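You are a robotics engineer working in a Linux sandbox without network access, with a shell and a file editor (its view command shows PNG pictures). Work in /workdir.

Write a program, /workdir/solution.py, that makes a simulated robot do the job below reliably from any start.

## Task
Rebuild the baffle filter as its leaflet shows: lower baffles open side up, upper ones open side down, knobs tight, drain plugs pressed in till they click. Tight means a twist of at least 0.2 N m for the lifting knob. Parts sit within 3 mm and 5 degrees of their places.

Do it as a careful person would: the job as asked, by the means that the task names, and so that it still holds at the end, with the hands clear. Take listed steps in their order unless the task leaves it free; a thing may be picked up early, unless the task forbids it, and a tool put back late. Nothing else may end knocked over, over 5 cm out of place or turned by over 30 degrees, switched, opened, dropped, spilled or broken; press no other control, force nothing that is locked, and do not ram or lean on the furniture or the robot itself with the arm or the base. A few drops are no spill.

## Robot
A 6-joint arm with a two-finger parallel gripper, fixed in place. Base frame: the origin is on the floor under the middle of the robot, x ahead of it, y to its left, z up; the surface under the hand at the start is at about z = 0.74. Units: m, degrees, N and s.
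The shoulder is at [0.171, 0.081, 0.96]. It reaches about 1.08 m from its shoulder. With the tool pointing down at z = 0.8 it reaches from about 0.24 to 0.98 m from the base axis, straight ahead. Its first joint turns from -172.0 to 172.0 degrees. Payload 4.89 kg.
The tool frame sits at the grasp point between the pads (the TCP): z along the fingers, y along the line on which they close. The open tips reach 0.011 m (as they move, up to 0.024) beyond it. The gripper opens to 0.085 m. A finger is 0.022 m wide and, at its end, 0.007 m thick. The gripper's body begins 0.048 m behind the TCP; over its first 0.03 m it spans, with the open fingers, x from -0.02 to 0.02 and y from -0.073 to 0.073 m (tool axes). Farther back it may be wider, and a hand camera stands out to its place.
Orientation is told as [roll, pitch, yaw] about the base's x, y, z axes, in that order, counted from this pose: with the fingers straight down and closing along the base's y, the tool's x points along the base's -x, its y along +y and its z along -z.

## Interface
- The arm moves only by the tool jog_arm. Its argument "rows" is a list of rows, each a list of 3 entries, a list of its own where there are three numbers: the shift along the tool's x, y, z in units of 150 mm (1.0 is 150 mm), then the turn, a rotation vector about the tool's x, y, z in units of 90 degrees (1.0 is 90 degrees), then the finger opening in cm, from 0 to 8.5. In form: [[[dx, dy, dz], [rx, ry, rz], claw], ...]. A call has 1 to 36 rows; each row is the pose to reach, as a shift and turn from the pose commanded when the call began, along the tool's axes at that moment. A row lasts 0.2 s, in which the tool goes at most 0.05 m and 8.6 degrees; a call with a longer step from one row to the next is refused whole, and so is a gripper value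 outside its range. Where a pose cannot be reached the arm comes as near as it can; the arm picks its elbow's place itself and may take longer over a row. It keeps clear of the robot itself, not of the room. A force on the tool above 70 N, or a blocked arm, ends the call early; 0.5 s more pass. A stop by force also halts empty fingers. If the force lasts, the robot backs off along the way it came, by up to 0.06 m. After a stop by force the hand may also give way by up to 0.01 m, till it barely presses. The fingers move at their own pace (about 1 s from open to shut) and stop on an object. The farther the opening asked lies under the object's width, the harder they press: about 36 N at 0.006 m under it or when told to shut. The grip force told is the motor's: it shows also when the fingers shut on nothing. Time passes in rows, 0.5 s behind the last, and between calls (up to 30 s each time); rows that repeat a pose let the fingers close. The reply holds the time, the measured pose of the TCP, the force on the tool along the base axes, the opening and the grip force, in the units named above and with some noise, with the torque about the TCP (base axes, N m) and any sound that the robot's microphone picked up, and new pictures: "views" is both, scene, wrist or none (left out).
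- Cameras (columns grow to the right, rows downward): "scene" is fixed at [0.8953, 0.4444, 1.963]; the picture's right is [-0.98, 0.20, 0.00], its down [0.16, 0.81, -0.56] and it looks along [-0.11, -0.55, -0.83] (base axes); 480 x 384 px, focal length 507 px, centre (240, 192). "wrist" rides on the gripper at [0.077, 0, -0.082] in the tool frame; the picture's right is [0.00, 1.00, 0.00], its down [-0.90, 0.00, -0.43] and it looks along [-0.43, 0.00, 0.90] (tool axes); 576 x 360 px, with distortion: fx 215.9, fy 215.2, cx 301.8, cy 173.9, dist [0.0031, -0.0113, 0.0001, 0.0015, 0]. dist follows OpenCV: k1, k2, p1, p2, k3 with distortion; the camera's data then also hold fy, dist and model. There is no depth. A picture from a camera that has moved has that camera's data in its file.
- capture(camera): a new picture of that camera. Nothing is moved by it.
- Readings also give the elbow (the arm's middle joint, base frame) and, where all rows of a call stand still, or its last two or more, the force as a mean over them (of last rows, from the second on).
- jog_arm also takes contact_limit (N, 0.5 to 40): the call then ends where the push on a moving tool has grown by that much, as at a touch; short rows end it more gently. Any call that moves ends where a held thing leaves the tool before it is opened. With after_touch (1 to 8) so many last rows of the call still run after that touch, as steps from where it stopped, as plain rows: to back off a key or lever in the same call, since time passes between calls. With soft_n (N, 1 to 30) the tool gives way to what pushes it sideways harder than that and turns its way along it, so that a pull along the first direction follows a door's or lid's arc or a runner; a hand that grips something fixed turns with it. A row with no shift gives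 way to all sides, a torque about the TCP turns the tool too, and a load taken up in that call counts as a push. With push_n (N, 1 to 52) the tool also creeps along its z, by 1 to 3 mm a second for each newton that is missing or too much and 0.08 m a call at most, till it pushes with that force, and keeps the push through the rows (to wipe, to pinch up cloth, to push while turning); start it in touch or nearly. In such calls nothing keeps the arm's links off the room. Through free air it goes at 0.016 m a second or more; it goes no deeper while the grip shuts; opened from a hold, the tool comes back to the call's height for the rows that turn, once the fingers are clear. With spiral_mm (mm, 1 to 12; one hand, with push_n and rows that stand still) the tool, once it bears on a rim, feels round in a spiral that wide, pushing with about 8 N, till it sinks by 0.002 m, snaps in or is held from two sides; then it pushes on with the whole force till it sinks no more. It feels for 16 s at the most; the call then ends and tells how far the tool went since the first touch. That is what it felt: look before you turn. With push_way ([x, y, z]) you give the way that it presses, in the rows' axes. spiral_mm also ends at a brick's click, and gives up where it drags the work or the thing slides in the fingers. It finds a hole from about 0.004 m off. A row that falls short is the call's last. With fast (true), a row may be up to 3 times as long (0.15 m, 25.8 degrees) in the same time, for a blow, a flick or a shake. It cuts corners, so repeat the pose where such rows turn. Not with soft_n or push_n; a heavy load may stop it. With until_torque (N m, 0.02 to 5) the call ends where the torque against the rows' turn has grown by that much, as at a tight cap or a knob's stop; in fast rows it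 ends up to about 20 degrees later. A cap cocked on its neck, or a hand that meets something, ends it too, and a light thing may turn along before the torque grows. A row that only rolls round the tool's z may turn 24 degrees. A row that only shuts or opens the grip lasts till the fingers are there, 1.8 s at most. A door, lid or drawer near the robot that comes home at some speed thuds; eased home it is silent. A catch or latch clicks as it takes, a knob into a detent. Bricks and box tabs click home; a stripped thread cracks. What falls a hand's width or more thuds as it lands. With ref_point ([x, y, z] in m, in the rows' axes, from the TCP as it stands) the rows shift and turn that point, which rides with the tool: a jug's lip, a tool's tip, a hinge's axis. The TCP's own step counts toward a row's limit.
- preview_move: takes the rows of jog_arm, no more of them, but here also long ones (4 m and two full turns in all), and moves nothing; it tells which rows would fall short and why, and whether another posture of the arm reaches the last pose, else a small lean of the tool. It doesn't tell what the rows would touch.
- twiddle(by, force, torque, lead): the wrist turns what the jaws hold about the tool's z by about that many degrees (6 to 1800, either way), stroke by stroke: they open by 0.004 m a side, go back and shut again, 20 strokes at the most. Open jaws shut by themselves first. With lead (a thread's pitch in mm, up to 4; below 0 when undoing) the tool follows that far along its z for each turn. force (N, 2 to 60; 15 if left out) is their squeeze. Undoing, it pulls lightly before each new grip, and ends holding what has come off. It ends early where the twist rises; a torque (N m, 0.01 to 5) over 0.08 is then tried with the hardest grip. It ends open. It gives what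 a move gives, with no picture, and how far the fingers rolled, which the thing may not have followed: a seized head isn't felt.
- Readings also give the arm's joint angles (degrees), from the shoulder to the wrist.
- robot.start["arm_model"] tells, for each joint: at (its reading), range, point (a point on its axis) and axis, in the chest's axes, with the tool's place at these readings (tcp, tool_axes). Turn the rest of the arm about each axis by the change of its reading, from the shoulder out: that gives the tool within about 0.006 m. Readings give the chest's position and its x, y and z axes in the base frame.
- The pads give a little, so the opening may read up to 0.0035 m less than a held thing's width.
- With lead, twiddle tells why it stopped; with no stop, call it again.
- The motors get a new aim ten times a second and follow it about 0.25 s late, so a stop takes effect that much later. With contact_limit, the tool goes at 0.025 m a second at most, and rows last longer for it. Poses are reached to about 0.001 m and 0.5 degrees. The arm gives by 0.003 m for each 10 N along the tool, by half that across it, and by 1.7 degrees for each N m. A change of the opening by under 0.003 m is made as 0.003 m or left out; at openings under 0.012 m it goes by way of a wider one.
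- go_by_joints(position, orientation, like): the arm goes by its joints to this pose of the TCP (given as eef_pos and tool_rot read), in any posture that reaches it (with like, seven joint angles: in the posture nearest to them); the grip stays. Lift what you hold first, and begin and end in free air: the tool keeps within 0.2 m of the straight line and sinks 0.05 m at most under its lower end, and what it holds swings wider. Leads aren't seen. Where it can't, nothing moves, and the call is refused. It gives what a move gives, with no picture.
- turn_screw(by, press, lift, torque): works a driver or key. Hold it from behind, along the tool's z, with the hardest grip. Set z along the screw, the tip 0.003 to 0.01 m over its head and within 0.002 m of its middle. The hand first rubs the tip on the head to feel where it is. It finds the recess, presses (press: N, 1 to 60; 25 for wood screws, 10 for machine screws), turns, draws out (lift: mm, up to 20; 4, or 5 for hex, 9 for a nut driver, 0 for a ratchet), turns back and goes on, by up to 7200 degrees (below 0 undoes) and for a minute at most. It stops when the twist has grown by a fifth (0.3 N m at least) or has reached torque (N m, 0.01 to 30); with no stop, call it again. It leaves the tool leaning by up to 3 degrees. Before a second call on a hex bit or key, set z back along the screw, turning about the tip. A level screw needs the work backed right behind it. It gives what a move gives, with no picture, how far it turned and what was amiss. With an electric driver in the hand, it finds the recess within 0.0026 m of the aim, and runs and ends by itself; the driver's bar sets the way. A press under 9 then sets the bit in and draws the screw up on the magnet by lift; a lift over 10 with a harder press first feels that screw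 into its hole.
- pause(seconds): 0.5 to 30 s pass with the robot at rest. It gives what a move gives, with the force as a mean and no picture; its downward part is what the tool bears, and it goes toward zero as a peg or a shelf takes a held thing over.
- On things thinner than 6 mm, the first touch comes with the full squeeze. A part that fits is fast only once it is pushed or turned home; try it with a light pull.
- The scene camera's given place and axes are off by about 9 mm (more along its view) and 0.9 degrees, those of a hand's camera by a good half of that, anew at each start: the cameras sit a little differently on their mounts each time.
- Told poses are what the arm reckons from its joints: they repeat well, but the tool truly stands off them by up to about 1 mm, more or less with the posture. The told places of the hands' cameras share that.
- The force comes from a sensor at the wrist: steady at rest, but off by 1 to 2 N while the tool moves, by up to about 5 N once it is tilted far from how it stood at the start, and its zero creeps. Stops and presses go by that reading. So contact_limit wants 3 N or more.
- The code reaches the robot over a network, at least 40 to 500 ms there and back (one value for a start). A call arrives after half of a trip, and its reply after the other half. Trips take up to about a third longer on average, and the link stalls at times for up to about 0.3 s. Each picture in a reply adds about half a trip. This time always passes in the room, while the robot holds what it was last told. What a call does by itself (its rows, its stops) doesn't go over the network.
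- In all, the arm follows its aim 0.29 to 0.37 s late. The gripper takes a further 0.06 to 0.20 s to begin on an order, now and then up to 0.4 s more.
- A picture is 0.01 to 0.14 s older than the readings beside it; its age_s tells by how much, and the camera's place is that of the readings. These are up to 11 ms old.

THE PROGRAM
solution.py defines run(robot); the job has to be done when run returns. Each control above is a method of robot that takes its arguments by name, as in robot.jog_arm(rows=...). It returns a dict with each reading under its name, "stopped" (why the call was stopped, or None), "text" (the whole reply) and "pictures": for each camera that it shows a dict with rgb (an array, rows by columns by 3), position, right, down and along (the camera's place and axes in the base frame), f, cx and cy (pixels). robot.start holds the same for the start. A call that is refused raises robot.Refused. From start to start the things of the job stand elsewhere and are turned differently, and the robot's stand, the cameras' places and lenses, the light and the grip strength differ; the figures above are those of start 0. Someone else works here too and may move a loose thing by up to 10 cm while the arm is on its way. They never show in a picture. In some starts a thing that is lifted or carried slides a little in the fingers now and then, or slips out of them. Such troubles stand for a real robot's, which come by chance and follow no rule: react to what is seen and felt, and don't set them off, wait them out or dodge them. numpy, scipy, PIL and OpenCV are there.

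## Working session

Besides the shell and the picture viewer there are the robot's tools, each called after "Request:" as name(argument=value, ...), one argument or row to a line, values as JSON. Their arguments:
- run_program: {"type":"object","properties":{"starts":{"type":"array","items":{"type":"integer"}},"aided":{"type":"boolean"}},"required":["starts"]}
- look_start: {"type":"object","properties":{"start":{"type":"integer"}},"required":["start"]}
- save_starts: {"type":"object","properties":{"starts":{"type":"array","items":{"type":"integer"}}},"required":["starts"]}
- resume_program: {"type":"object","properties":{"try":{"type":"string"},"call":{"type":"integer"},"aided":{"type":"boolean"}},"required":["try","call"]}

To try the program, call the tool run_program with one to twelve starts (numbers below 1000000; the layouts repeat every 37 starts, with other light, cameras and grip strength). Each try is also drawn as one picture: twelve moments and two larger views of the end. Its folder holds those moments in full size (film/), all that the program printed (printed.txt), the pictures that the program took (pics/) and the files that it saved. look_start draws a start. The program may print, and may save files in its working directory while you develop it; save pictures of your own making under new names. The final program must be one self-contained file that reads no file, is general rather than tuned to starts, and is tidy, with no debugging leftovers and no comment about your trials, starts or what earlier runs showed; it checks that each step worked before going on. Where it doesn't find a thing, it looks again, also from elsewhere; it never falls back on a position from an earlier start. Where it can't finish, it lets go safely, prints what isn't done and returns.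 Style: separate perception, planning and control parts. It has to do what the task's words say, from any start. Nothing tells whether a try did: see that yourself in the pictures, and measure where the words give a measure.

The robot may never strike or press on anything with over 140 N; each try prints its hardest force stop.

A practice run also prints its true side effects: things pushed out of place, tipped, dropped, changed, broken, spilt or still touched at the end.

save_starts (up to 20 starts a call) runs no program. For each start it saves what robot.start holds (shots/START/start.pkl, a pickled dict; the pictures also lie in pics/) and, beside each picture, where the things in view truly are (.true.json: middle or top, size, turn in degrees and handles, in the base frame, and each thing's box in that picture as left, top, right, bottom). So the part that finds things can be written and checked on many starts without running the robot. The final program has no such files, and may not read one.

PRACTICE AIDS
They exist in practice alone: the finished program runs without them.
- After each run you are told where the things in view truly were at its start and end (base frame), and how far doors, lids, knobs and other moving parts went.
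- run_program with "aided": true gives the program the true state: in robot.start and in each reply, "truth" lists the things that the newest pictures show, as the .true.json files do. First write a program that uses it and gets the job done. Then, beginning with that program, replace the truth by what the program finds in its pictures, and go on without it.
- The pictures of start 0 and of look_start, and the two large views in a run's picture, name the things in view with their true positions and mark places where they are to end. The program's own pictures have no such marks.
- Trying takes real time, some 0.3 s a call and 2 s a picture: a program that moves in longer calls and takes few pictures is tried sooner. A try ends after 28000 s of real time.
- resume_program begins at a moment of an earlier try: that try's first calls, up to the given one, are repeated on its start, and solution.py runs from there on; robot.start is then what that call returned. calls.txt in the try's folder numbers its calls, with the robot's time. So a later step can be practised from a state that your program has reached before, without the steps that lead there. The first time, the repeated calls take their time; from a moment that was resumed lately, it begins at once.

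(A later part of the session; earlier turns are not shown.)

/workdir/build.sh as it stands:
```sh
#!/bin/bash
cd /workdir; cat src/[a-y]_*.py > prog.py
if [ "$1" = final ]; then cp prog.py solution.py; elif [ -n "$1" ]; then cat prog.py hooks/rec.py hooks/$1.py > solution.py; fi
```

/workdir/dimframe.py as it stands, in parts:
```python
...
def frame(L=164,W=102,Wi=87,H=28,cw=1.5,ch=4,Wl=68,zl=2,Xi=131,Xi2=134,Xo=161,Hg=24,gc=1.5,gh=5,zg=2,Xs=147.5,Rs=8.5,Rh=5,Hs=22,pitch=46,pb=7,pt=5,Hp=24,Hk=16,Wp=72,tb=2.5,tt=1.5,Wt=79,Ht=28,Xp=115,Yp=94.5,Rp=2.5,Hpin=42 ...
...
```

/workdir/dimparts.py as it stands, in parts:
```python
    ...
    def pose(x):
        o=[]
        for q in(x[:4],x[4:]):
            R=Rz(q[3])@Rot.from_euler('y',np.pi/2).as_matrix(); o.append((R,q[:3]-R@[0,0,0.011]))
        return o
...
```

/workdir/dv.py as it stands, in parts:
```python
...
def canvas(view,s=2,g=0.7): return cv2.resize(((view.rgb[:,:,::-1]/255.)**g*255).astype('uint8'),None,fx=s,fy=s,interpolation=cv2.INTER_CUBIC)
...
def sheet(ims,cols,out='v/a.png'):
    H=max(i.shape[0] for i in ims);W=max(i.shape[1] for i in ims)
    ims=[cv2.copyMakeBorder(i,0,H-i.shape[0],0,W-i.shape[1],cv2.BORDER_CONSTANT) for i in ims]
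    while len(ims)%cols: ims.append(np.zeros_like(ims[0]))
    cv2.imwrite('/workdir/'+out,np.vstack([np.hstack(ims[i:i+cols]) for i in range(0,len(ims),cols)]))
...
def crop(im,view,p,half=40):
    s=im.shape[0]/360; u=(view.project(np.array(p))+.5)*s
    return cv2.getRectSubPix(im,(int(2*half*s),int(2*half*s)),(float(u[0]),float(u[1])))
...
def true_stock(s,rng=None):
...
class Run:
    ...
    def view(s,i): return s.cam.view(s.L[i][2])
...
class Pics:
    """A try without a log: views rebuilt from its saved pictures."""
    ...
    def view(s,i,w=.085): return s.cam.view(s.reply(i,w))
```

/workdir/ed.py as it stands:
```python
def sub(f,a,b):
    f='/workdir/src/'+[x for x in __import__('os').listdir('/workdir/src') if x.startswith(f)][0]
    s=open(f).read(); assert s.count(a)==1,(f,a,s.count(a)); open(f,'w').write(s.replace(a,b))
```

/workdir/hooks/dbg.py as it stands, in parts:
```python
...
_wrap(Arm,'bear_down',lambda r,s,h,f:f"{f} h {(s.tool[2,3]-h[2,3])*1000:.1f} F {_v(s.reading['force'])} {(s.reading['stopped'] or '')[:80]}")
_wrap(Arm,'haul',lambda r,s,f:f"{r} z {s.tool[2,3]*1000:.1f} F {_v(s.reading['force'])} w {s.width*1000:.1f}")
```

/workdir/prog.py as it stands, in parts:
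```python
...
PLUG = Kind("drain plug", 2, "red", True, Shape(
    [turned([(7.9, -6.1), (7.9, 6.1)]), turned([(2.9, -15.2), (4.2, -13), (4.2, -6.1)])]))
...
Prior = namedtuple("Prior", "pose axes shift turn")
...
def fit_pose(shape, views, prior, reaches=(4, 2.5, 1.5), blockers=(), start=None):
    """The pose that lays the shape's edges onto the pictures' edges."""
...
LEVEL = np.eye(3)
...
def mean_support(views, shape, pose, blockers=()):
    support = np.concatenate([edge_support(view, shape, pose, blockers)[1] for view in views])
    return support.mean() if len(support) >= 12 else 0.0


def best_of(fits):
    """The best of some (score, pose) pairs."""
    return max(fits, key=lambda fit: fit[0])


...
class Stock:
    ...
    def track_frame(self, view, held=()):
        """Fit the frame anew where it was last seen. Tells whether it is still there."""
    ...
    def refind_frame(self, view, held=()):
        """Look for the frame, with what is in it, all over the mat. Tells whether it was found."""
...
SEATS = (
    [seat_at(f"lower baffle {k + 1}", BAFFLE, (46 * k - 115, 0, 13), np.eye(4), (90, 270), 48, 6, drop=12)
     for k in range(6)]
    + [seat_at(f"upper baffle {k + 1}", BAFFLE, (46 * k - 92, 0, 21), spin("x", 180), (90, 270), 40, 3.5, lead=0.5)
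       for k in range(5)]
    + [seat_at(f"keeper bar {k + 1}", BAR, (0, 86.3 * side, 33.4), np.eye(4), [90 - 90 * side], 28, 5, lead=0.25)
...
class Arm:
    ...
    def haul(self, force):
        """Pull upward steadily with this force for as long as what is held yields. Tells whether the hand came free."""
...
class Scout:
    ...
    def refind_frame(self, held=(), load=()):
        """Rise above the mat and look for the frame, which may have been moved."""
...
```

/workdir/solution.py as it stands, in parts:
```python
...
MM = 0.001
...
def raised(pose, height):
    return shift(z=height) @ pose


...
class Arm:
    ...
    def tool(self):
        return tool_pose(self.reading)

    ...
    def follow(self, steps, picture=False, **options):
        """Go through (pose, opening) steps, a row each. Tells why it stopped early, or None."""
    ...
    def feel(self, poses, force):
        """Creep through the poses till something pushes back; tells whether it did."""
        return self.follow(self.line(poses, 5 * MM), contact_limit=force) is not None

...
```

```bash
cd /workdir; cp final_v3.py solution.py; for r in runs/047_*; do echo == $r; grep -n -B5 -A14 "haul" $r/trace.txt | cut -c1-170; done
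```

```text
== runs/047_start173
138-156/422 shows_seated True d 0.3,-0.1,0.7 r -0.5,0.2,0 e0.69 c0.95
139-157/426 approach knob 2 knob[832, -248, 768]/0 lean 0>0 w27+16 cost 0.1
140-158/431 feel False left -0.2,0.2,-1.1 F 0.2,-0.4,-0.1
141-160/434 feel True left 0.1,0.2,13.9 F -1.0,-0.1,-0.2
142-161/435 feel False left 0.1,0.2,-1.1 F -0.5,0,1.8
143:188/565 haul True z 803.7 F 0,-0.5,-0.7 w 28.1
144-188/565 pick w 28.1 d 0.2,0,1.1 r 0,0,0
145-189/569 measure_held d -0.3,0,-0.2 r 0,-0.2,0 s0.59
146-189/569 frame True d 1.4,-0.3,0 r 0,0,0.1 [0.76 0.76]
147-190/571 feel True left -1.2,-0.7,-6.3 F -0.3,-0.3,-0.8
148-191/573 press (9,) {'spiral_mm': 5} None : it sank and bears again, or is held from two sides; the comma z 829.5
149-191/573 lower True 0.9,-1.0,-2.3
150-193/577 frame True d 0.1,0,0 r 0,0,0 [0.78 0.78]
151-193/577 shows_seated True d 0.4,0.3,1.3 r 0.7,0.6,0 e0.73 c0.92
152-196/584 feel False left -0.2,0.1,0.3 F 0.3,0.1,-0.2
153-209/640 wind 27/165 stopped in row 12: the torque grew by th
154-218/650 tighten True 0.02* 0.01* 0.17 0.18 0.20 0.35 0.33
155-220/654 frame True d -0.2,0,0 r 0,0,0 [0.83 0.83]
156-220/654 shows_seated True d 0.2,0.2,0.4 r 1.0,0,0 e0.73 c0.93
157-223/665 approach drain plug 1 drain [760, -327, 758]/90 STAGE lean 0>0 w16+16 cost 0.1
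== runs/047_start210
158-173/454 shows_seated True d 0.2,0,0 r -0.9,-0.1,0 e0.74 c0.96
159-174/457 approach knob 2 knob[833, -247, 768]/0 lean 0>0 w27+16 cost 0.2
160-175/463 feel False left -0.5,-1.2,-0.3 F -1.0,-0.2,0.1
161-177/465 feel True left 0.2,-0.8,14.6 F -2.7,0.4,-0.3
162-178/466 feel False left 0.1,-0.8,-0.4 F -4.2,2.1,-0.3
163:203/585 haul True z 805.1 F -0.7,-1.5,-0.2 w 26.9
164-203/585 pick w 26.9 d -1.2,0,0.3 r 0,0,0
165-204/588 measure_held d -0.2,0,-0.2 r 0,-1.3,0 s0.69
166-204/588 frame True d 1.2,0.3,0 r 0,0,0.2 [0.67 0.64]
167-205/591 feel True left -0.6,0,-6.4 F -1.0,-1.8,0.4
168-206/594 press (9,) {'spiral_mm': 5} None : it sank and bears again, or is held from two sides; the comma z 829.4
169-206/594 lower True 0.3,-0.7,-1.5
170-208/598 frame True d 0,0.3,0 r 0,0,0.2 [0.75 0.75]
171-208/598 shows_seated True d 0.2,0,1.0 r -0.5,0.5,0 e0.80 c0.94
172-211/605 feel False left 0.2,0,0.4 F -0.6,-1.7,0.5
173-224/659 wind 24/165 stopped in row 12: the torque grew by th
174-239/675 tighten True 0.01* 0.02* 0.12 0.11 0.11 0.15 0.19 0.22 0.21 0.24 0.27 0.33 0.37
175-241/678 frame True d 0.1,-0.2,0 r 0,0,0 [0.81 0.81]
176-241/678 shows_seated True d 0.2,0.2,0.7 r 0.5,0.4,0 e0.74 c0.96
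177-242/683 approach drain plug 1 drain [760, -326, 757]/90 STAGE lean 0>0 w16+16 cost 0.1
== runs/047_start321
133-157/402 shows_seated True d 0,0,0.8 r -1.1,0,-0.1 e0.78 c0.97
134-158/405 approach knob 2 knob[832, -248, 769]/0 lean 0>0 w27+16 cost 0.1
135-159/411 feel False left -0.1,-0.1,-0.7 F -0.8,0.3,0.7
136-161/414 feel True left 0.3,-0.1,14.2 F -1.6,0.4,0.4
137-162/415 feel False left 0.3,-0.1,-0.8 F -4.1,0.2,0.7
138:188/538 haul True z 804.7 F -0.9,-0.1,0.2 w 27.4
139-188/538 pick w 27.4 d -0.1,0,0.7 r 0,0,0
140-189/542 measure_held d -0.9,0,-0.7 r 0,-0.3,0 s0.60
141-189/542 frame True d 1.6,0.2,0 r 0,0,0.2 [0.82 0.82]
142-190/544 feel True left -0.7,1.4,-0.7 F 0.2,-2.8,1.4
143-192/550 press (9,) {} None  z 829.0
144-192/550 lower True 0.7,-1.4,-1.9
145-194/553 frame True d 0,0.1,0 r 0,0,0.1 [0.83 0.83]
146-194/553 shows_seated True d 0,0.2,0.8 r 0.8,-0.1,0 e0.69 c0.95
147-197/560 feel False left 0.2,-0.1,0.5 F -1.0,-0.3,0.7
148-210/615 wind 25/165 stopped in row 12: the torque grew by th
149-223/628 tighten True 0.01* 0.01* 0.10 0.17 0.21 0.20 0.24 0.27 0.25 0.35 0.43
150-225/631 frame True d 0,0,0 r 0,0,0 [0.85 0.85]
151-225/631 shows_seated True d 0.1,0.4,0.6 r 1.3,-0.1,0.1 e0.73 c0.97
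152-226/635 approach drain plug 1 drain [759, -327, 757]/90 STAGE lean 0>0 w16+16 cost 0.1
```

```bash
cd /workdir; export OMP_NUM_THREADS=1 OPENBLAS_NUM_THREADS=1; cat > e.py <<'EOF'
from ed import sub
sub('m_', '''    def haul(self, force):
        """Pull upward steadily with this force for as long as what is held yields. Tells whether the hand came free."""
        slack, pull, heights = self.reading["force"][2], 0, []
        while len(heights) < 12 or heights[-1] - heights[-12] > 1 * MM:
            step = min((force - pull) * self.GIVE / 2, 2 * MM)
            stopped = self.follow([(raised(self.aim, step), self.opening)] * 20)
            pull = slack - self.reading["force"][2]
            heights.append(self.tool[2, 3])
            if stopped or len(heights) > 3 and pull < force / 5:
                return True
''', '''    def haul(self, height, force):
        """Pull upward steadily with this force for as long as what is held yields. Tells whether it rose so high."""
        slack, heights = self.reading["force"][2], [self.tool[2, 3]]
        while len(heights) < 12 or heights[-1] - heights[-12] > 1 * MM:
            missing = force - slack + self.reading["force"][2]
            if self.follow([(raised(self.aim, min(missing * self.GIVE / 2, 2 * MM)), self.opening)] * 20):
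                break
            heights.append(self.tool[2, 3])
            if heights[-1] - heights[0] > height:
                return True
''')
sub('t_', 'self.arm.haul(STEADY_PULL)', 'self.arm.haul(LIFT_CLEAR, STEADY_PULL)')
sub('t_', 'self.arm.feel([raised(start, 15 * MM)], 8) and self.grips', 'self.arm.feel([raised(start, LIFT_CLEAR)], 8) and self.grips')
sub('h_', '''STEADY_PULL = 24 ''', '''LIFT_CLEAR = 15 * MM    # a part that has risen so far is clear of what it lay in
STEADY_PULL = 24 ''')
EOF
python3 e.py; sed -i "s/_wrap(Arm,'haul',lambda r,s,f:/_wrap(Arm,'haul',lambda r,s,h,f:/" hooks/dbg.py; ./build.sh; python3 tidy.py; ./build.sh final; cp solution.py final_v4.py; md5sum solution.py
```

```text
unused [('run', 2297)]
longest 128 4
[]
[(2285, 'print(f"{seat.name}: {setback}")'), (2307, 'print(f"Stopped: {trouble}.")'), (2312, 'print(f"Not done: {\', \'.join(seat.name for seat in to_do)}." if to_do else "The filter is rebuilt.")')]
15c4d60b537edf888462f696e4e7ce38  solution.py
```

Request:
run_program(
  starts=[333,334,335,336,337,338,339,340,341,342,343,344],
)

```text
start 333: the program ran to its end; ended at 744 s after 231 calls; force stops 0; side effects: none; picture: runs/048_start333/film.png
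truly, at the start (base frame, m): baffle middle [0.875, -0.009, 0.757], turned 143.0 degrees; baffle middle [0.851, -0.121, 0.757], turned 130.0 degrees; baffle middle [0.923, -0.139, 0.757], turned 128.0 degrees; baffle middle [0.962, -0.191, 0.757], turned -45.0 degrees; baffle middle [1.004, -0.233, 0.757], turned -45.0 degrees; baffle middle [1.095, -0.264, 0.757], turned -24.0 degrees; baffle middle [0.41, -0.488, 0.757], turned 135.0 degrees; baffle middle [0.453, -0.53, 0.757], turned 135.0 degrees; baffle middle [0.495, -0.573, 0.757], turned 135.0 degrees; baffle middle [0.537, -0.615, 0.757], turned 135.0 degrees; baffle middle [0.58, -0.658, 0.757], turned 135.0 degrees; keeper bar middle [0.788, -0.441, 0.755], turned -135.0 degrees; keeper bar middle [0.832, -0.485, 0.755], turned 45.0 degrees; lifting knob middle [0.674, -0.646, 0.763], turned -135.0 degrees; lifting knob middle [0.637, -0.682, 0.763], turned -135.0 degrees; drain plug middle [0.434, -0.713, 0.758], turned 143.0 degrees
truly, at the end (base frame, m): baffle middle [0.633, -0.384, 0.763], turned 45.0 degrees; baffle middle [0.601, -0.417, 0.763], turned 45.0 degrees; baffle middle [0.666, -0.352, 0.763], turned 45.0 degrees; baffle middle [0.698, -0.319, 0.763], turned -135.0 degrees; baffle middle [0.731, -0.286, 0.763], turned -135.0 degrees; baffle middle [0.764, -0.254, 0.763], turned 45.0 degrees; baffle middle [0.617, -0.401, 0.771], turned -135.0 degrees; baffle middle [0.649, -0.368, 0.771], turned -135.0 degrees; baffle middle [0.682, -0.335, 0.771], turned -135.0 degrees; baffle middle [0.714, -0.303, 0.771], turned -135.0 degrees; baffle middle [0.747, -0.27, 0.771], turned -135.0 degrees; keeper bar middle [0.621, -0.275, 0.783], turned -135.0 degrees; keeper bar middle [0.743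, -0.397, 0.783], turned 45.0 degrees; lifting knob middle [0.615, -0.269, 0.802], turned -148.0 degrees; lifting knob middle [0.748, -0.402, 0.802], turned -146.0 degrees; drain plug middle [0.786, -0.231, 0.774], turned 179.0 degrees
keeper bar 1: the fingers met something beside the keeper bar
keeper bar 1: the keeper bar is not as it was seen
The filter is rebuilt.

start 334: the program ran to its end; ended at 733 s after 239 calls; force stops 0; side effects: none; picture: runs/048_start334/film.png
truly, at the start (base frame, m): baffle middle [0.663, -0.132, 0.757], turned -31.0 degrees; baffle middle [0.735, -0.177, 0.757], turned -45.0 degrees; baffle middle [0.778, -0.219, 0.757], turned -45.0 degrees; baffle middle [0.82, -0.262, 0.757], turned -45.0 degrees; baffle middle [0.863, -0.304, 0.757], turned -45.0 degrees; baffle middle [0.943, -0.357, 0.756], turned -18.0 degrees; baffle middle [0.269, -0.559, 0.757], turned 135.0 degrees; baffle middle [0.311, -0.601, 0.757], turned 135.0 degrees; baffle middle [0.354, -0.643, 0.757], turned 135.0 degrees; baffle middle [0.396, -0.686, 0.757], turned 135.0 degrees; baffle middle [0.438, -0.728, 0.757], turned 135.0 degrees; keeper bar middle [0.646, -0.512, 0.755], turned -135.0 degrees; keeper bar middle [0.691, -0.533, 0.755], turned 45.0 degrees; lifting knob middle [0.55, -0.642, 0.763], turned -159.0 degrees; lifting knob middle [0.395, -0.854, 0.763], turned 72.0 degrees; drain plug middle [0.245, -0.746, 0.748], turned -148.0 degrees
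truly, at the end (base frame, m): baffle middle [0.459, -0.488, 0.763], turned -134.0 degrees; baffle middle [0.492, -0.455, 0.763], turned -135.0 degrees; baffle middle [0.524, -0.422, 0.763], turned 45.0 degrees; baffle middle [0.557, -0.389, 0.763], turned -135.0 degrees; baffle middle [0.589, -0.357, 0.763], turned -135.0 degrees; baffle middle [0.621, -0.324, 0.763], turned 45.0 degrees; baffle middle [0.476, -0.471, 0.771], turned -135.0 degrees; baffle middle [0.508, -0.438, 0.771], turned -134.0 degrees; baffle middle [0.539, -0.406, 0.771], turned -135.0 degrees; baffle middle [0.572, -0.373, 0.771], turned -135.0 degrees; baffle middle [0.605, -0.34, 0.771], turned -135.0 degrees; keeper bar middle [0.479, -0.345, 0.783], turned -135.0 degrees; keeper bar middle [0.602, -0.467, 0.783], turned 45.0 degrees; lifting knob middle [0.473, -0.339, 0.802], turned 176.0 degrees; lifting knob middle [0.607, -0.471, 0.802], turned 65.0 degrees; drain plug middle [0.436, -0.51, 0.774], turned 135.0 degrees
The filter is rebuilt.

start 335: the program ran to its end; ended at 684 s after 253 calls; force stops 0; side effects: none; picture: runs/048_start335/film.png
truly, at the start (base frame, m): baffle middle [0.764, -0.135, 0.757], turned -45.0 degrees; baffle middle [0.806, -0.177, 0.757], turned -45.0 degrees; baffle middle [0.848, -0.219, 0.757], turned -45.0 degrees; baffle middle [0.891, -0.262, 0.757], turned -45.0 degrees; baffle middle [0.933, -0.304, 0.757], turned -45.0 degrees; baffle middle [1.048, -0.339, 0.754], turned 124.0 degrees; baffle middle [0.339, -0.559, 0.757], turned 135.0 degrees; baffle middle [0.382, -0.601, 0.757], turned 135.0 degrees; baffle middle [0.424, -0.644, 0.757], turned 135.0 degrees; baffle middle [0.467, -0.686, 0.757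], turned 135.0 degrees; baffle middle [0.509, -0.728, 0.757], turned 135.0 degrees; keeper bar middle [0.717, -0.512, 0.755], turned -135.0 degrees; keeper bar middle [0.761, -0.556, 0.755], turned 45.0 degrees; lifting knob middle [0.628, -0.694, 0.763], turned -23.0 degrees; lifting knob middle [0.501, -0.799, 0.763], turned -11.0 degrees; drain plug middle [0.321, -0.693, 0.758], turned 132.0 degrees
truly, at the end (base frame, m): baffle middle [0.53, -0.488, 0.763], turned -135.0 degrees; baffle middle [0.562, -0.456, 0.763], turned 45.0 degrees; baffle middle [0.595, -0.423, 0.763], turned -135.0 degrees; baffle middle [0.628, -0.391, 0.763], turned -135.0 degrees; baffle middle [0.66, -0.358, 0.763], turned -135.0 degrees; baffle middle [0.692, -0.325, 0.763], turned -135.0 degrees; baffle middle [0.546, -0.471, 0.771], turned -135.0 degrees; baffle middle [0.579, -0.439, 0.771], turned -135.0 degrees; baffle middle [0.611, -0.407, 0.771], turned -135.0 degrees; baffle middle [0.644, -0.375, 0.771], turned -135.0 degrees; baffle middle [0.676, -0.342, 0.771], turned -135.0 degrees; keeper bar middle [0.551, -0.346, 0.783], turned -135.0 degrees; keeper bar middle [0.673, -0.467, 0.783], turned 45.0 degrees; lifting knob middle [0.545, -0.34, 0.802], turned -36.0 degrees; lifting knob middle [0.678, -0.473, 0.802], turned 0.0 degrees; drain plug middle [0.715, -0.302, 0.774], turned 91.0 degrees
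drain plug 2: the drain plug cannot be seated as it is held
The filter is rebuilt.

start 336: the program ran to its end; ended at 679 s after 240 calls; force stops 0; side effects: none; picture: runs/048_start336/film.png
truly, at the start (base frame, m): baffle middle [0.745, -0.113, 0.757], turned -10.0 degrees; baffle middle [0.806, -0.177, 0.757], turned -45.0 degrees; baffle middle [0.848, -0.219, 0.757], turned -45.0 degrees; baffle middle [0.891, -0.262, 0.757], turned -45.0 degrees; baffle middle [0.933, -0.304, 0.757], turned -45.0 degrees; baffle middle [1.027, -0.335, 0.757], turned -27.0 degrees; baffle middle [0.339, -0.559, 0.757], turned 135.0 degrees; baffle middle [0.382, -0.601, 0.757], turned 135.0 degrees; baffle middle [0.424, -0.644, 0.757], turned 135.0 degrees; baffle middle [0.467, -0.686, 0.757], turned 135.0 degrees; baffle middle [0.509, -0.728, 0.757], turned 135.0 degrees; keeper bar middle [0.717, -0.512, 0.755], turned -135.0 degrees; keeper bar middle [0.761, -0.556, 0.755], turned 45.0 degrees; lifting knob middle [0.626, -0.658, 0.763], turned 101.0 degrees; lifting knob middle [0.306, -0.685, 0.763], turned -142.0 degrees; drain plug middle [0.326, -0.738, 0.758], turned 172.0 degrees
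truly, at the end (base frame, m): baffle middle [0.53, -0.487, 0.763], turned -135.0 degrees; baffle middle [0.562, -0.455, 0.763], turned -135.0 degrees; baffle middle [0.595, -0.422, 0.763], turned -135.0 degrees; baffle middle [0.627, -0.389, 0.763], turned -135.0 degrees; baffle middle [0.66, -0.357, 0.763], turned -135.0 degrees; baffle middle [0.692, -0.325, 0.763], turned 45.0 degrees; baffle middle [0.546, -0.471, 0.771], turned -135.0 degrees; baffle middle [0.579, -0.439, 0.771], turned -135.0 degrees; baffle middle [0.611, -0.406, 0.771], turned -135.0 degrees; baffle middle [0.644, -0.374, 0.771], turned -135.0 degrees; baffle middle [0.676, -0.341, 0.771], turned -135.0 degrees; keeper bar middle [0.55, -0.345, 0.783], turned -135.0 degrees; keeper bar middle [0.672, -0.467, 0.783], turned 45.0 degrees; lifting knob middle [0.677, -0.472, 0.802], turned 88.0 degrees; lifting knob middle [0.544, -0.339, 0.802], turned -141.0 degrees; drain plug middle [0.714, -0.301, 0.774], turned -68.0 degrees
lower baffle 5: the jaws missed the baffle
lower baffle 5: the baffle is not as it was seen
The filter is rebuilt.

start 337: the program ran to its end; ended at 702 s after 227 calls; force stops 0; side effects: none; picture: runs/048_start337/film.png
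truly, at the start (base frame, m): baffle middle [0.764, -0.064, 0.757], turned -45.0 degrees; baffle middle [0.806, -0.106, 0.757], turned -45.0 degrees; baffle middle [0.911, -0.093, 0.757], turned 137.0 degrees; baffle middle [0.904, -0.18, 0.757], turned -48.0 degrees; baffle middle [0.933, -0.233, 0.757], turned -45.0 degrees; baffle middle [1.091, -0.193, 0.757], turned -19.0 degrees; baffle middle [0.339, -0.488, 0.757], turned 135.0 degrees; baffle middle [0.382, -0.53, 0.757], turned 135.0 degrees; baffle middle [0.424, -0.573, 0.757], turned 135.0 degrees; baffle middle [0.467, -0.615, 0.757], turned 135.0 degrees; baffle middle [0.509, -0.658, 0.757], turned 135.0 degrees; keeper bar middle [0.717, -0.441, 0.755], turned -135.0 degrees; keeper bar middle [0.761, -0.485, 0.755], turned 45.0 degrees; lifting knob middle [0.603, -0.646, 0.763], turned -135.0 degrees; lifting knob middle [0.349, -0.674, 0.763], turned -171.0 degrees; drain plug middle [0.407, -0.72, 0.758], turned 158.0 degrees
truly, at the end (base frame, m): baffle middle [0.53, -0.417, 0.763], turned 45.0 degrees; baffle middle [0.563, -0.385, 0.763], turned -135.0 degrees; baffle middle [0.595, -0.352, 0.763], turned 45.0 degrees; baffle middle [0.628, -0.319, 0.763], turned -135.0 degrees; baffle middle [0.66, -0.288, 0.763], turned -135.0 degrees; baffle middle [0.692, -0.254, 0.763], turned 45.0 degrees; baffle middle [0.546, -0.401, 0.771], turned -135.0 degrees; baffle middle [0.579, -0.368, 0.771], turned -135.0 degrees; baffle middle [0.611, -0.336, 0.771], turned -135.0 degrees; baffle middle [0.644, -0.304, 0.771], turned -135.0 degrees; baffle middle [0.676, -0.271, 0.771], turned -135.0 degrees; keeper bar middle [0.55, -0.275, 0.783], turned -135.0 degrees; keeper bar middle [0.672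, -0.397, 0.783], turned 45.0 degrees; lifting knob middle [0.678, -0.402, 0.802], turned -149.0 degrees; lifting knob middle [0.544, -0.269, 0.802], turned -164.0 degrees; drain plug middle [0.507, -0.44, 0.774], turned -156.0 degrees
The filter is rebuilt.

start 338: the program ran to its end; ended at 716 s after 229 calls; force stops 0; side effects: none; picture: runs/048_start338/film.png
truly, at the start (base frame, m): baffle middle [0.535, 0.445, 0.757], turned 0.0 degrees; baffle middle [0.595, 0.445, 0.757], turned 0.0 degrees; baffle middle [0.658, 0.512, 0.757], turned -9.0 degrees; baffle middle [0.715, 0.445, 0.757], turned 0.0 degrees; baffle middle [0.775, 0.445, 0.757], turned 0.0 degrees; baffle middle [0.852, 0.51, 0.757], turned -178.0 degrees; baffle middle [0.535, -0.155, 0.757], turned -180.0 degrees; baffle middle [0.595, -0.155, 0.757], turned -180.0 degrees; baffle middle [0.655, -0.155, 0.757], turned -180.0 degrees; baffle middle [0.715, -0.155, 0.757], turned -180.0 degrees; baffle middle [0.775, -0.155, 0.757], turned -180.0 degrees; keeper bar middle [0.769, 0.145, 0.755], turned -90.0 degrees; keeper bar middle [0.831, 0.145, 0.755], turned 90.0 degrees; lifting knob middle [0.811, -0.043, 0.763], turned 4.0 degrees; lifting knob middle [0.754, -0.306, 0.753], turned -164.0 degrees; drain plug middle [0.84, -0.293, 0.758], turned 132.0 degrees
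truly, at the end (base frame, m): baffle middle [0.619, 0.03, 0.763], turned -90.0 degrees; baffle middle [0.62, 0.076, 0.763], turned 90.0 degrees; baffle middle [0.62, 0.122, 0.763], turned -90.0 degrees; baffle middle [0.62, 0.168, 0.763], turned -90.0 degrees; baffle middle [0.619, 0.213, 0.763], turned -90.0 degrees; baffle middle [0.619, 0.26, 0.763], turned 90.0 degrees; baffle middle [0.619, 0.053, 0.771], turned -90.0 degrees; baffle middle [0.62, 0.099, 0.771], turned -90.0 degrees; baffle middle [0.619, 0.145, 0.771], turned -90.0 degrees; baffle middle [0.619, 0.191, 0.771], turned -90.0 degrees; baffle middle [0.62, 0.237, 0.771], turned -90.0 degrees; keeper bar middle [0.533, 0.146, 0.783], turned -90.0 degrees; keeper bar middle [0.706, 0.145, 0.783], turned 90.0 degrees; lifting knob middle [0.525, 0.145, 0.802], turned -6.0 degrees; lifting knob middle [0.713, 0.145, 0.802], turned -143.0 degrees; drain plug middle [0.619, -0.002, 0.774], turned 151.0 degrees
The filter is rebuilt.

start 339: the program ran to its end; ended at 771 s after 243 calls; force stops 0; side effects: none; picture: runs/048_start339/film.png
truly, at the start (base frame, m): baffle middle [0.731, -0.044, 0.754], turned -45.0 degrees; baffle middle [0.771, -0.141, 0.757], turned -45.0 degrees; baffle middle [0.813, -0.184, 0.757], turned -45.0 degrees; baffle middle [0.856, -0.226, 0.757], turned -45.0 degrees; baffle middle [0.898, -0.269, 0.757], turned -45.0 degrees; baffle middle [0.94, -0.311, 0.757], turned -45.0 degrees; baffle middle [0.304, -0.523, 0.757], turned 135.0 degrees; baffle middle [0.346, -0.566, 0.757], turned 135.0 degrees; baffle middle [0.389, -0.608, 0.757], turned 135.0 degrees; baffle middle [0.431, -0.651, 0.757], turned 135.0 degrees; baffle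 middle [0.474, -0.693, 0.757], turned 135.0 degrees; keeper bar middle [0.705, -0.453, 0.755], turned -138.0 degrees; keeper bar middle [0.726, -0.521, 0.755], turned 45.0 degrees; lifting knob middle [0.568, -0.681, 0.763], turned -135.0 degrees; lifting knob middle [0.478, -0.872, 0.753], turned -87.0 degrees; drain plug middle [0.322, -0.711, 0.758], turned -63.0 degrees
truly, at the end (base frame, m): baffle middle [0.495, -0.452, 0.763], turned -135.0 degrees; baffle middle [0.528, -0.419, 0.763], turned 45.0 degrees; baffle middle [0.56, -0.387, 0.763], turned -135.0 degrees; baffle middle [0.593, -0.354, 0.763], turned -135.0 degrees; baffle middle [0.625, -0.322, 0.763], turned -135.0 degrees; baffle middle [0.657, -0.289, 0.763], turned -135.0 degrees; baffle middle [0.511, -0.436, 0.771], turned -135.0 degrees; baffle middle [0.544, -0.403, 0.771], turned -135.0 degrees; baffle middle [0.577, -0.371, 0.771], turned -135.0 degrees; baffle middle [0.608, -0.338, 0.771], turned -135.0 degrees; baffle middle [0.641, -0.305, 0.771], turned -135.0 degrees; keeper bar middle [0.516, -0.309, 0.783], turned -135.0 degrees; keeper bar middle [0.638, -0.432, 0.783], turned 45.0 degrees; lifting knob middle [0.509, -0.304, 0.802], turned -143.0 degrees; lifting knob middle [0.642, -0.437, 0.802], turned -168.0 degrees; drain plug middle [0.68, -0.266, 0.774], turned -11.0 degrees
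The filter is rebuilt.

start 340: the program ran to its end; ended at 736 s after 269 calls; force stops 0; side effects: none; picture: runs/048_start340/film.png
truly, at the start (base frame, m): baffle middle [0.44, 0.396, 0.755], turned -46.0 degrees; baffle middle [0.545, 0.395, 0.757], turned 0.0 degrees; baffle middle [0.605, 0.395, 0.757], turned 0.0 degrees; baffle middle [0.665, 0.395, 0.757], turned 0.0 degrees; baffle middle [0.725, 0.395, 0.757], turned 0.0 degrees; baffle middle [0.799, 0.474, 0.757], turned -16.0 degrees; baffle middle [0.485, -0.205, 0.757], turned 180.0 degrees; baffle middle [0.545, -0.205, 0.757], turned 180.0 degrees; baffle middle [0.605, -0.205, 0.757], turned 180.0 degrees; baffle middle [0.665, -0.205, 0.757], turned 180.0 degrees; baffle middle [0.725, -0.205, 0.757], turned 180.0 degrees; keeper bar middle [0.719, 0.095, 0.755], turned -90.0 degrees; keeper bar middle [0.787, 0.199, 0.755], turned -89.0 degrees; lifting knob middle [0.747, -0.076, 0.763], turned -143.0 degrees; lifting knob middle [0.8, -0.195, 0.763], turned 158.0 degrees; drain plug middle [0.827, -0.15, 0.748], turned 71.0 degrees
truly, at the end (base frame, m): baffle middle [0.571, -0.02, 0.763], turned -90.0 degrees; baffle middle [0.572, 0.026, 0.763], turned -90.0 degrees; baffle middle [0.571, 0.071, 0.763], turned 90.0 degrees; baffle middle [0.571, 0.118, 0.763], turned -90.0 degrees; baffle middle [0.572, 0.163, 0.763], turned -90.0 degrees; baffle middle [0.571, 0.21, 0.763], turned -90.0 degrees; baffle middle [0.572, 0.002, 0.771], turned -90.0 degrees; baffle middle [0.57, 0.049, 0.771], turned -90.0 degrees; baffle middle [0.572, 0.094, 0.771], turned -90.0 degrees; baffle middle [0.571, 0.14, 0.771], turned -90.0 degrees; baffle middle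 [0.571, 0.186, 0.771], turned -90.0 degrees; keeper bar middle [0.484, 0.094, 0.783], turned -90.0 degrees; keeper bar middle [0.658, 0.094, 0.783], turned 90.0 degrees; lifting knob middle [0.477, 0.095, 0.802], turned -152.0 degrees; lifting knob middle [0.665, 0.094, 0.802], turned 160.0 degrees; drain plug middle [0.571, -0.053, 0.774], turned 60.0 degrees
lower baffle 6: stopped in row 6: the held thing left the tool; the commanded pose is now the measured one
lower baffle 6: the jaws missed the baffle
lower baffle 6: the baffle is not as it was seen
upper baffle 1: stopped in row 5: the held thing left the tool; the commanded pose is now the measured one
drain plug 1: stopped in row 6: the held thing left the tool; the commanded pose is now the measured one
The filter is rebuilt.

start 341: the program ran to its end; ended at 759 s after 253 calls; force stops 0; side effects: none; picture: runs/048_start341/film.png
truly, at the start (base frame, m): baffle middle [0.485, 0.445, 0.757], turned 0.0 degrees; baffle middle [0.545, 0.445, 0.757], turned 0.0 degrees; baffle middle [0.605, 0.445, 0.757], turned 0.0 degrees; baffle middle [0.657, 0.502, 0.757], turned -174.0 degrees; baffle middle [0.725, 0.445, 0.757], turned 0.0 degrees; baffle middle [0.785, 0.445, 0.757], turned 0.0 degrees; baffle middle [0.485, -0.155, 0.757], turned -180.0 degrees; baffle middle [0.545, -0.155, 0.757], turned -180.0 degrees; baffle middle [0.605, -0.155, 0.757], turned -180.0 degrees; baffle middle [0.665, -0.155, 0.757], turned -180.0 degrees; baffle middle [0.725, -0.155, 0.757], turned -180.0 degrees; keeper bar middle [0.719, 0.145, 0.755], turned -90.0 degrees; keeper bar middle [0.781, 0.145, 0.755], turned 90.0 degrees; lifting knob middle [0.725, -0.037, 0.763], turned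 -10.0 degrees; lifting knob middle [0.822, -0.366, 0.753], turned -23.0 degrees; drain plug middle [0.61, -0.284, 0.758], turned -19.0 degrees
truly, at the end (base frame, m): baffle middle [0.569, 0.03, 0.763], turned -90.0 degrees; baffle middle [0.569, 0.077, 0.763], turned 90.0 degrees; baffle middle [0.569, 0.122, 0.763], turned -90.0 degrees; baffle middle [0.57, 0.169, 0.763], turned 90.0 degrees; baffle middle [0.569, 0.215, 0.763], turned -90.0 degrees; baffle middle [0.569, 0.261, 0.763], turned -90.0 degrees; baffle middle [0.57, 0.054, 0.771], turned -90.0 degrees; baffle middle [0.57, 0.1, 0.771], turned -90.0 degrees; baffle middle [0.57, 0.145, 0.771], turned -90.0 degrees; baffle middle [0.57, 0.191, 0.771], turned -90.0 degrees; baffle middle [0.569, 0.238, 0.771], turned -90.0 degrees; keeper bar middle [0.483, 0.145, 0.783], turned -90.0 degrees; keeper bar middle [0.656, 0.145, 0.783], turned 90.0 degrees; lifting knob middle [0.475, 0.145, 0.802], turned -16.0 degrees; lifting knob middle [0.663, 0.145, 0.802], turned -71.0 degrees; drain plug middle [0.569, 0.292, 0.774], turned 75.0 degrees
knob 2: the knob is not as it was seen
The filter is rebuilt.

start 342: the program ran to its end; ended at 688 s after 246 calls; force stops 0; side effects: none; picture: runs/048_start342/film.png
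truly, at the start (base frame, m): baffle middle [0.764, -0.064, 0.757], turned -45.0 degrees; baffle middle [0.806, -0.106, 0.757], turned -45.0 degrees; baffle middle [0.849, -0.148, 0.757], turned -45.0 degrees; baffle middle [0.891, -0.191, 0.757], turned -45.0 degrees; baffle middle [0.933, -0.233, 0.757], turned -45.0 degrees; baffle middle [0.976, -0.276, 0.757], turned -45.0 degrees; baffle middle [0.339, -0.488, 0.757], turned 135.0 degrees; baffle middle [0.382, -0.53, 0.757], turned 135.0 degrees; baffle middle [0.424, -0.573, 0.757], turned 135.0 degrees; baffle middle [0.467, -0.615, 0.757], turned 135.0 degrees; baffle middle [0.509, -0.658, 0.757], turned 135.0 degrees; keeper bar middle [0.717, -0.441, 0.755], turned -135.0 degrees; keeper bar middle [0.761, -0.485, 0.755], turned 45.0 degrees; lifting knob middle [0.626, -0.576, 0.763], turned 5.0 degrees; lifting knob middle [0.525, -0.782, 0.753], turned -85.0 degrees; drain plug middle [0.372, -0.678, 0.758], turned 69.0 degrees
truly, at the end (base frame, m): baffle middle [0.529, -0.417, 0.763], turned 45.0 degrees; baffle middle [0.562, -0.385, 0.763], turned -135.0 degrees; baffle middle [0.595, -0.352, 0.763], turned -135.0 degrees; baffle middle [0.627, -0.32, 0.763], turned -135.0 degrees; baffle middle [0.659, -0.287, 0.763], turned -135.0 degrees; baffle middle [0.692, -0.254, 0.763], turned -135.0 degrees; baffle middle [0.546, -0.401, 0.771], turned -135.0 degrees; baffle middle [0.578, -0.369, 0.771], turned -135.0 degrees; baffle middle [0.611, -0.335, 0.771], turned -135.0 degrees; baffle middle [0.643, -0.303, 0.771], turned -135.0 degrees; baffle middle [0.676, -0.271, 0.771], turned -135.0 degrees; keeper bar middle [0.55, -0.275, 0.783], turned -135.0 degrees; keeper bar middle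 [0.672, -0.397, 0.783], turned 45.0 degrees; lifting knob middle [0.544, -0.269, 0.802], turned -12.0 degrees; lifting knob middle [0.677, -0.402, 0.802], turned -93.0 degrees; drain plug middle [0.715, -0.231, 0.774], turned 106.0 degrees
lower baffle 2: the jaws missed the baffle
lower baffle 2: the baffle is not as it was seen
The filter is rebuilt.

start 343: the program ran to its end; ended at 721 s after 253 calls; force stops 0; side effects: none; picture: runs/048_start343/film.png
truly, at the start (base frame, m): baffle middle [0.507, 0.392, 0.757], turned 156.0 degrees; baffle middle [0.595, 0.345, 0.757], turned 0.0 degrees; baffle middle [0.655, 0.345, 0.757], turned 0.0 degrees; baffle middle [0.715, 0.345, 0.757], turned 0.0 degrees; baffle middle [0.775, 0.345, 0.757], turned 0.0 degrees; baffle middle [0.873, 0.412, 0.756], turned 29.0 degrees; baffle middle [0.535, -0.255, 0.757], turned -180.0 degrees; baffle middle [0.595, -0.255, 0.757], turned -180.0 degrees; baffle middle [0.655, -0.255, 0.757], turned -180.0 degrees; baffle middle [0.715, -0.255, 0.757], turned -180.0 degrees; baffle middle [0.775, -0.255, 0.757], turned -180.0 degrees; keeper bar middle [0.769, 0.045, 0.755], turned -90.0 degrees; keeper bar middle [0.831, 0.045, 0.755], turned 90.0 degrees; lifting knob middle [0.832, -0.119, 0.763], turned 178.0 degrees; lifting knob middle [0.609, -0.375, 0.763], turned -78.0 degrees; drain plug middle [0.839, -0.388, 0.758], turned 43.0 degrees
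truly, at the end (base frame, m): baffle middle [0.619, -0.07, 0.763], turned 90.0 degrees; baffle middle [0.619, -0.024, 0.763], turned -90.0 degrees; baffle middle [0.619, 0.022, 0.763], turned -90.0 degrees; baffle middle [0.62, 0.068, 0.763], turned 90.0 degrees; baffle middle [0.62, 0.114, 0.763], turned -90.0 degrees; baffle middle [0.619, 0.16, 0.763], turned 90.0 degrees; baffle middle [0.618, -0.048, 0.771], turned -90.0 degrees; baffle middle [0.619, -0.002, 0.771], turned -90.0 degrees; baffle middle [0.619, 0.044, 0.771], turned -90.0 degrees; baffle middle [0.62, 0.091, 0.771], turned -90.0 degrees; baffle middle [0.619, 0.136, 0.771], turned -90.0 degrees; keeper bar middle [0.533, 0.045, 0.783], turned -90.0 degrees; keeper bar middle [0.705, 0.045, 0.783], turned 90.0 degrees; lifting knob middle [0.713, 0.045, 0.802], turned 158.0 degrees; lifting knob middle [0.525, 0.045, 0.802], turned -76.0 degrees; drain plug middle [0.618, -0.103, 0.774], turned 122.0 degrees
lower baffle 1: stopped in row 7: the held thing left the tool; the commanded pose is now the measured one
upper baffle 2: stopped in row 6: the held thing left the tool; the commanded pose is now the measured one
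The filter is rebuilt.

start 344: the program ran to its end; ended at 701 s after 254 calls; force stops 0; side effects: none; picture: runs/048_start344/film.png
truly, at the start (base frame, m): baffle middle [0.513, 0.526, 0.757], turned -175.0 degrees; baffle middle [0.595, 0.445, 0.757], turned 0.0 degrees; baffle middle [0.655, 0.445, 0.757], turned 0.0 degrees; baffle middle [0.715, 0.445, 0.757], turned 0.0 degrees; baffle middle [0.775, 0.445, 0.757], turned 0.0 degrees; baffle middle [0.878, 0.484, 0.755], turned 152.0 degrees; baffle middle [0.535, -0.155, 0.757], turned -180.0 degrees; baffle middle [0.595, -0.155, 0.757], turned -180.0 degrees; baffle middle [0.655, -0.155, 0.757], turned -180.0 degrees; baffle middle [0.715, -0.155, 0.757], turned -180.0 degrees; baffle middle [0.775, -0.155, 0.757], turned -180.0 degrees; keeper bar middle [0.769, 0.145, 0.755], turned -90.0 degrees; keeper bar middle [0.831, 0.145, 0.755], turned 90.0 degrees; lifting knob middle [0.838, -0.029, 0.763], turned -96.0 degrees; lifting knob middle [0.917, -0.145, 0.753], turned -98.0 degrees; drain plug middle [0.797, -0.291, 0.758], turned 176.0 degrees
truly, at the end (base frame, m): baffle middle [0.619, 0.031, 0.763], turned 90.0 degrees; baffle middle [0.619, 0.076, 0.763], turned 90.0 degrees; baffle middle [0.619, 0.123, 0.763], turned -90.0 degrees; baffle middle [0.619, 0.169, 0.763], turned -91.0 degrees; baffle middle [0.619, 0.215, 0.763], turned -90.0 degrees; baffle middle [0.619, 0.26, 0.763], turned 90.0 degrees; baffle middle [0.619, 0.054, 0.771], turned -90.0 degrees; baffle middle [0.619, 0.1, 0.771], turned -90.0 degrees; baffle middle [0.619, 0.145, 0.771], turned -90.0 degrees; baffle middle [0.619, 0.191, 0.771], turned -90.0 degrees; baffle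 middle [0.619, 0.237, 0.771], turned -90.0 degrees; keeper bar middle [0.532, 0.146, 0.783], turned -90.0 degrees; keeper bar middle [0.705, 0.146, 0.783], turned 90.0 degrees; lifting knob middle [0.525, 0.146, 0.802], turned -111.0 degrees; lifting knob middle [0.713, 0.145, 0.802], turned -34.0 degrees; drain plug middle [0.619, 0.293, 0.774], turned 145.0 degrees
drain plug 1: stopped in row 4: the held thing left the tool; the commanded pose is now the measured one
drain plug 2: the drain plug cannot be seated as it is held
drain plug 2: stopped in row 6: the held thing left the tool; the commanded pose is now the measured one
The filter is rebuilt.
```

```bash
cd /workdir; export OMP_NUM_THREADS=1 OPENBLAS_NUM_THREADS=1; cat > t32.py <<'EOF'
# both plugs in the last picture of each try, with their fitted height over the seated place
from dv import *
ims=[]
for run in sys.argv[1:]:
    run=os.path.basename(run); P=Pics(run); v=P.view(len(P.files)-1)
    st=true_stock(int(run.split('start')[1])); st.frame.pose=P.frame; st.filled=list(SEATS); st.loose=[]
    ok=st.track_frame(v) or st.refind_frame(v); im=canvas(v,3); row=[]; hs=[]
    for seat in SEATS[-2:]:
        place=st.frame.pose@seat.poses[0]; bl=[t for t,o in zip(st.assembly,[None,*st.filled]) if o is not seat]
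        fits=[fit_pose(PLUG.shape,[v],Prior(raised(place,h*MM),LEVEL,(.3,.3,5),(1,1,1)),(3,2,1.5),bl) for h in (0,3,5.5)]
        s,f=best_of([(mean_support([v],PLUG.shape,f,bl),f) for f in fits]); hs.append(round((f[2,3]-place[2,3])*1000,1))
        row.append(crop(im,v,place[:3,3],26))
    t=np.hstack(row); cv2.putText(t,run[-3:],(2,14),0,.5,(0,255,255),1); ims.append(t); print(run,ok,'plug heights over seated, mm',hs,flush=True)
sheet(ims,4)
EOF
python3 t32.py runs/048_*
```

```text
048_start333 True plug heights over seated, mm [np.float64(1.3), np.float64(0.9)]
048_start334 True plug heights over seated, mm [np.float64(-0.6), np.float64(0.6)]
048_start335 True plug heights over seated, mm [np.float64(-0.2), np.float64(0.1)]
048_start336 True plug heights over seated, mm [np.float64(0.3), np.float64(0.3)]
048_start337 True plug heights over seated, mm [np.float64(0.6), np.float64(0.3)]
048_start338 True plug heights over seated, mm [np.float64(0.7), np.float64(-0.2)]
048_start339 True plug heights over seated, mm [np.float64(0.4), np.float64(0.4)]
048_start340 True plug heights over seated, mm [np.float64(1.8), np.float64(0.4)]
048_start341 True plug heights over seated, mm [np.float64(-1.2), np.float64(0.9)]
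048_start342 True plug heights over seated, mm [np.float64(-0.4), np.float64(0.3)]
048_start343 True plug heights over seated, mm [np.float64(0.9), np.float64(1.2)]
048_start344 True plug heights over seated, mm [np.float64(2.9), np.float64(0.2)]
```

View /workdir/v/a.png

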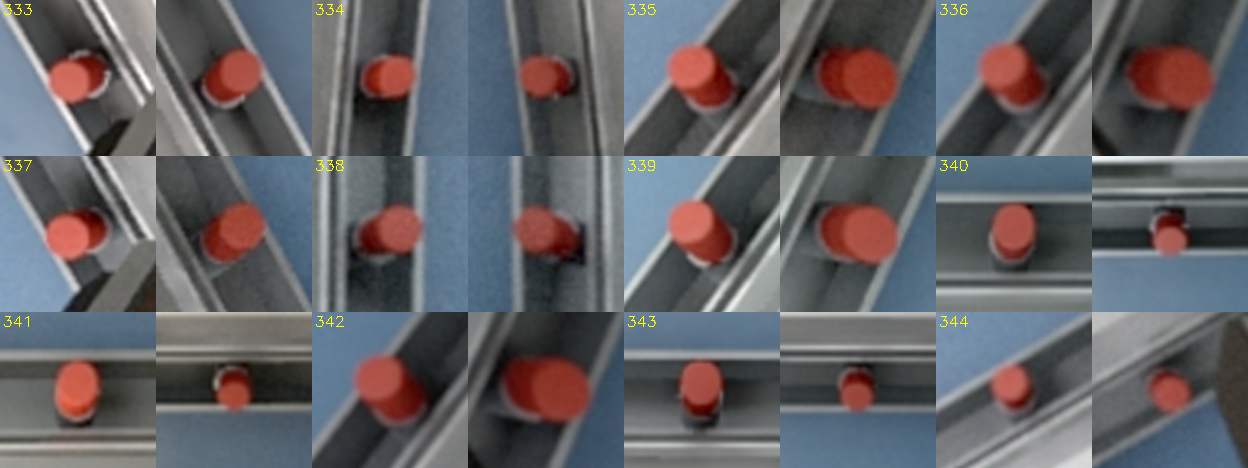

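```bash
cd /workdir; export OMP_NUM_THREADS=1 OPENBLAS_NUM_THREADS=1; python3 - <<'EOF'
from dv import *
P=Pics('048_start344')
for s in SEATS[-2:]: print(s.name,(P.frame@s.poses[0])[:3,3])
EOF
md5sum solution.py final_v4.py
```

```text
drain plug 1 [0.6198 0.295  0.7781]
drain plug 2 [0.6203 0.0002 0.778 ]
15c4d60b537edf888462f696e4e7ce38  solution.py
15c4d60b537edf888462f696e4e7ce38  final_v4.py
```

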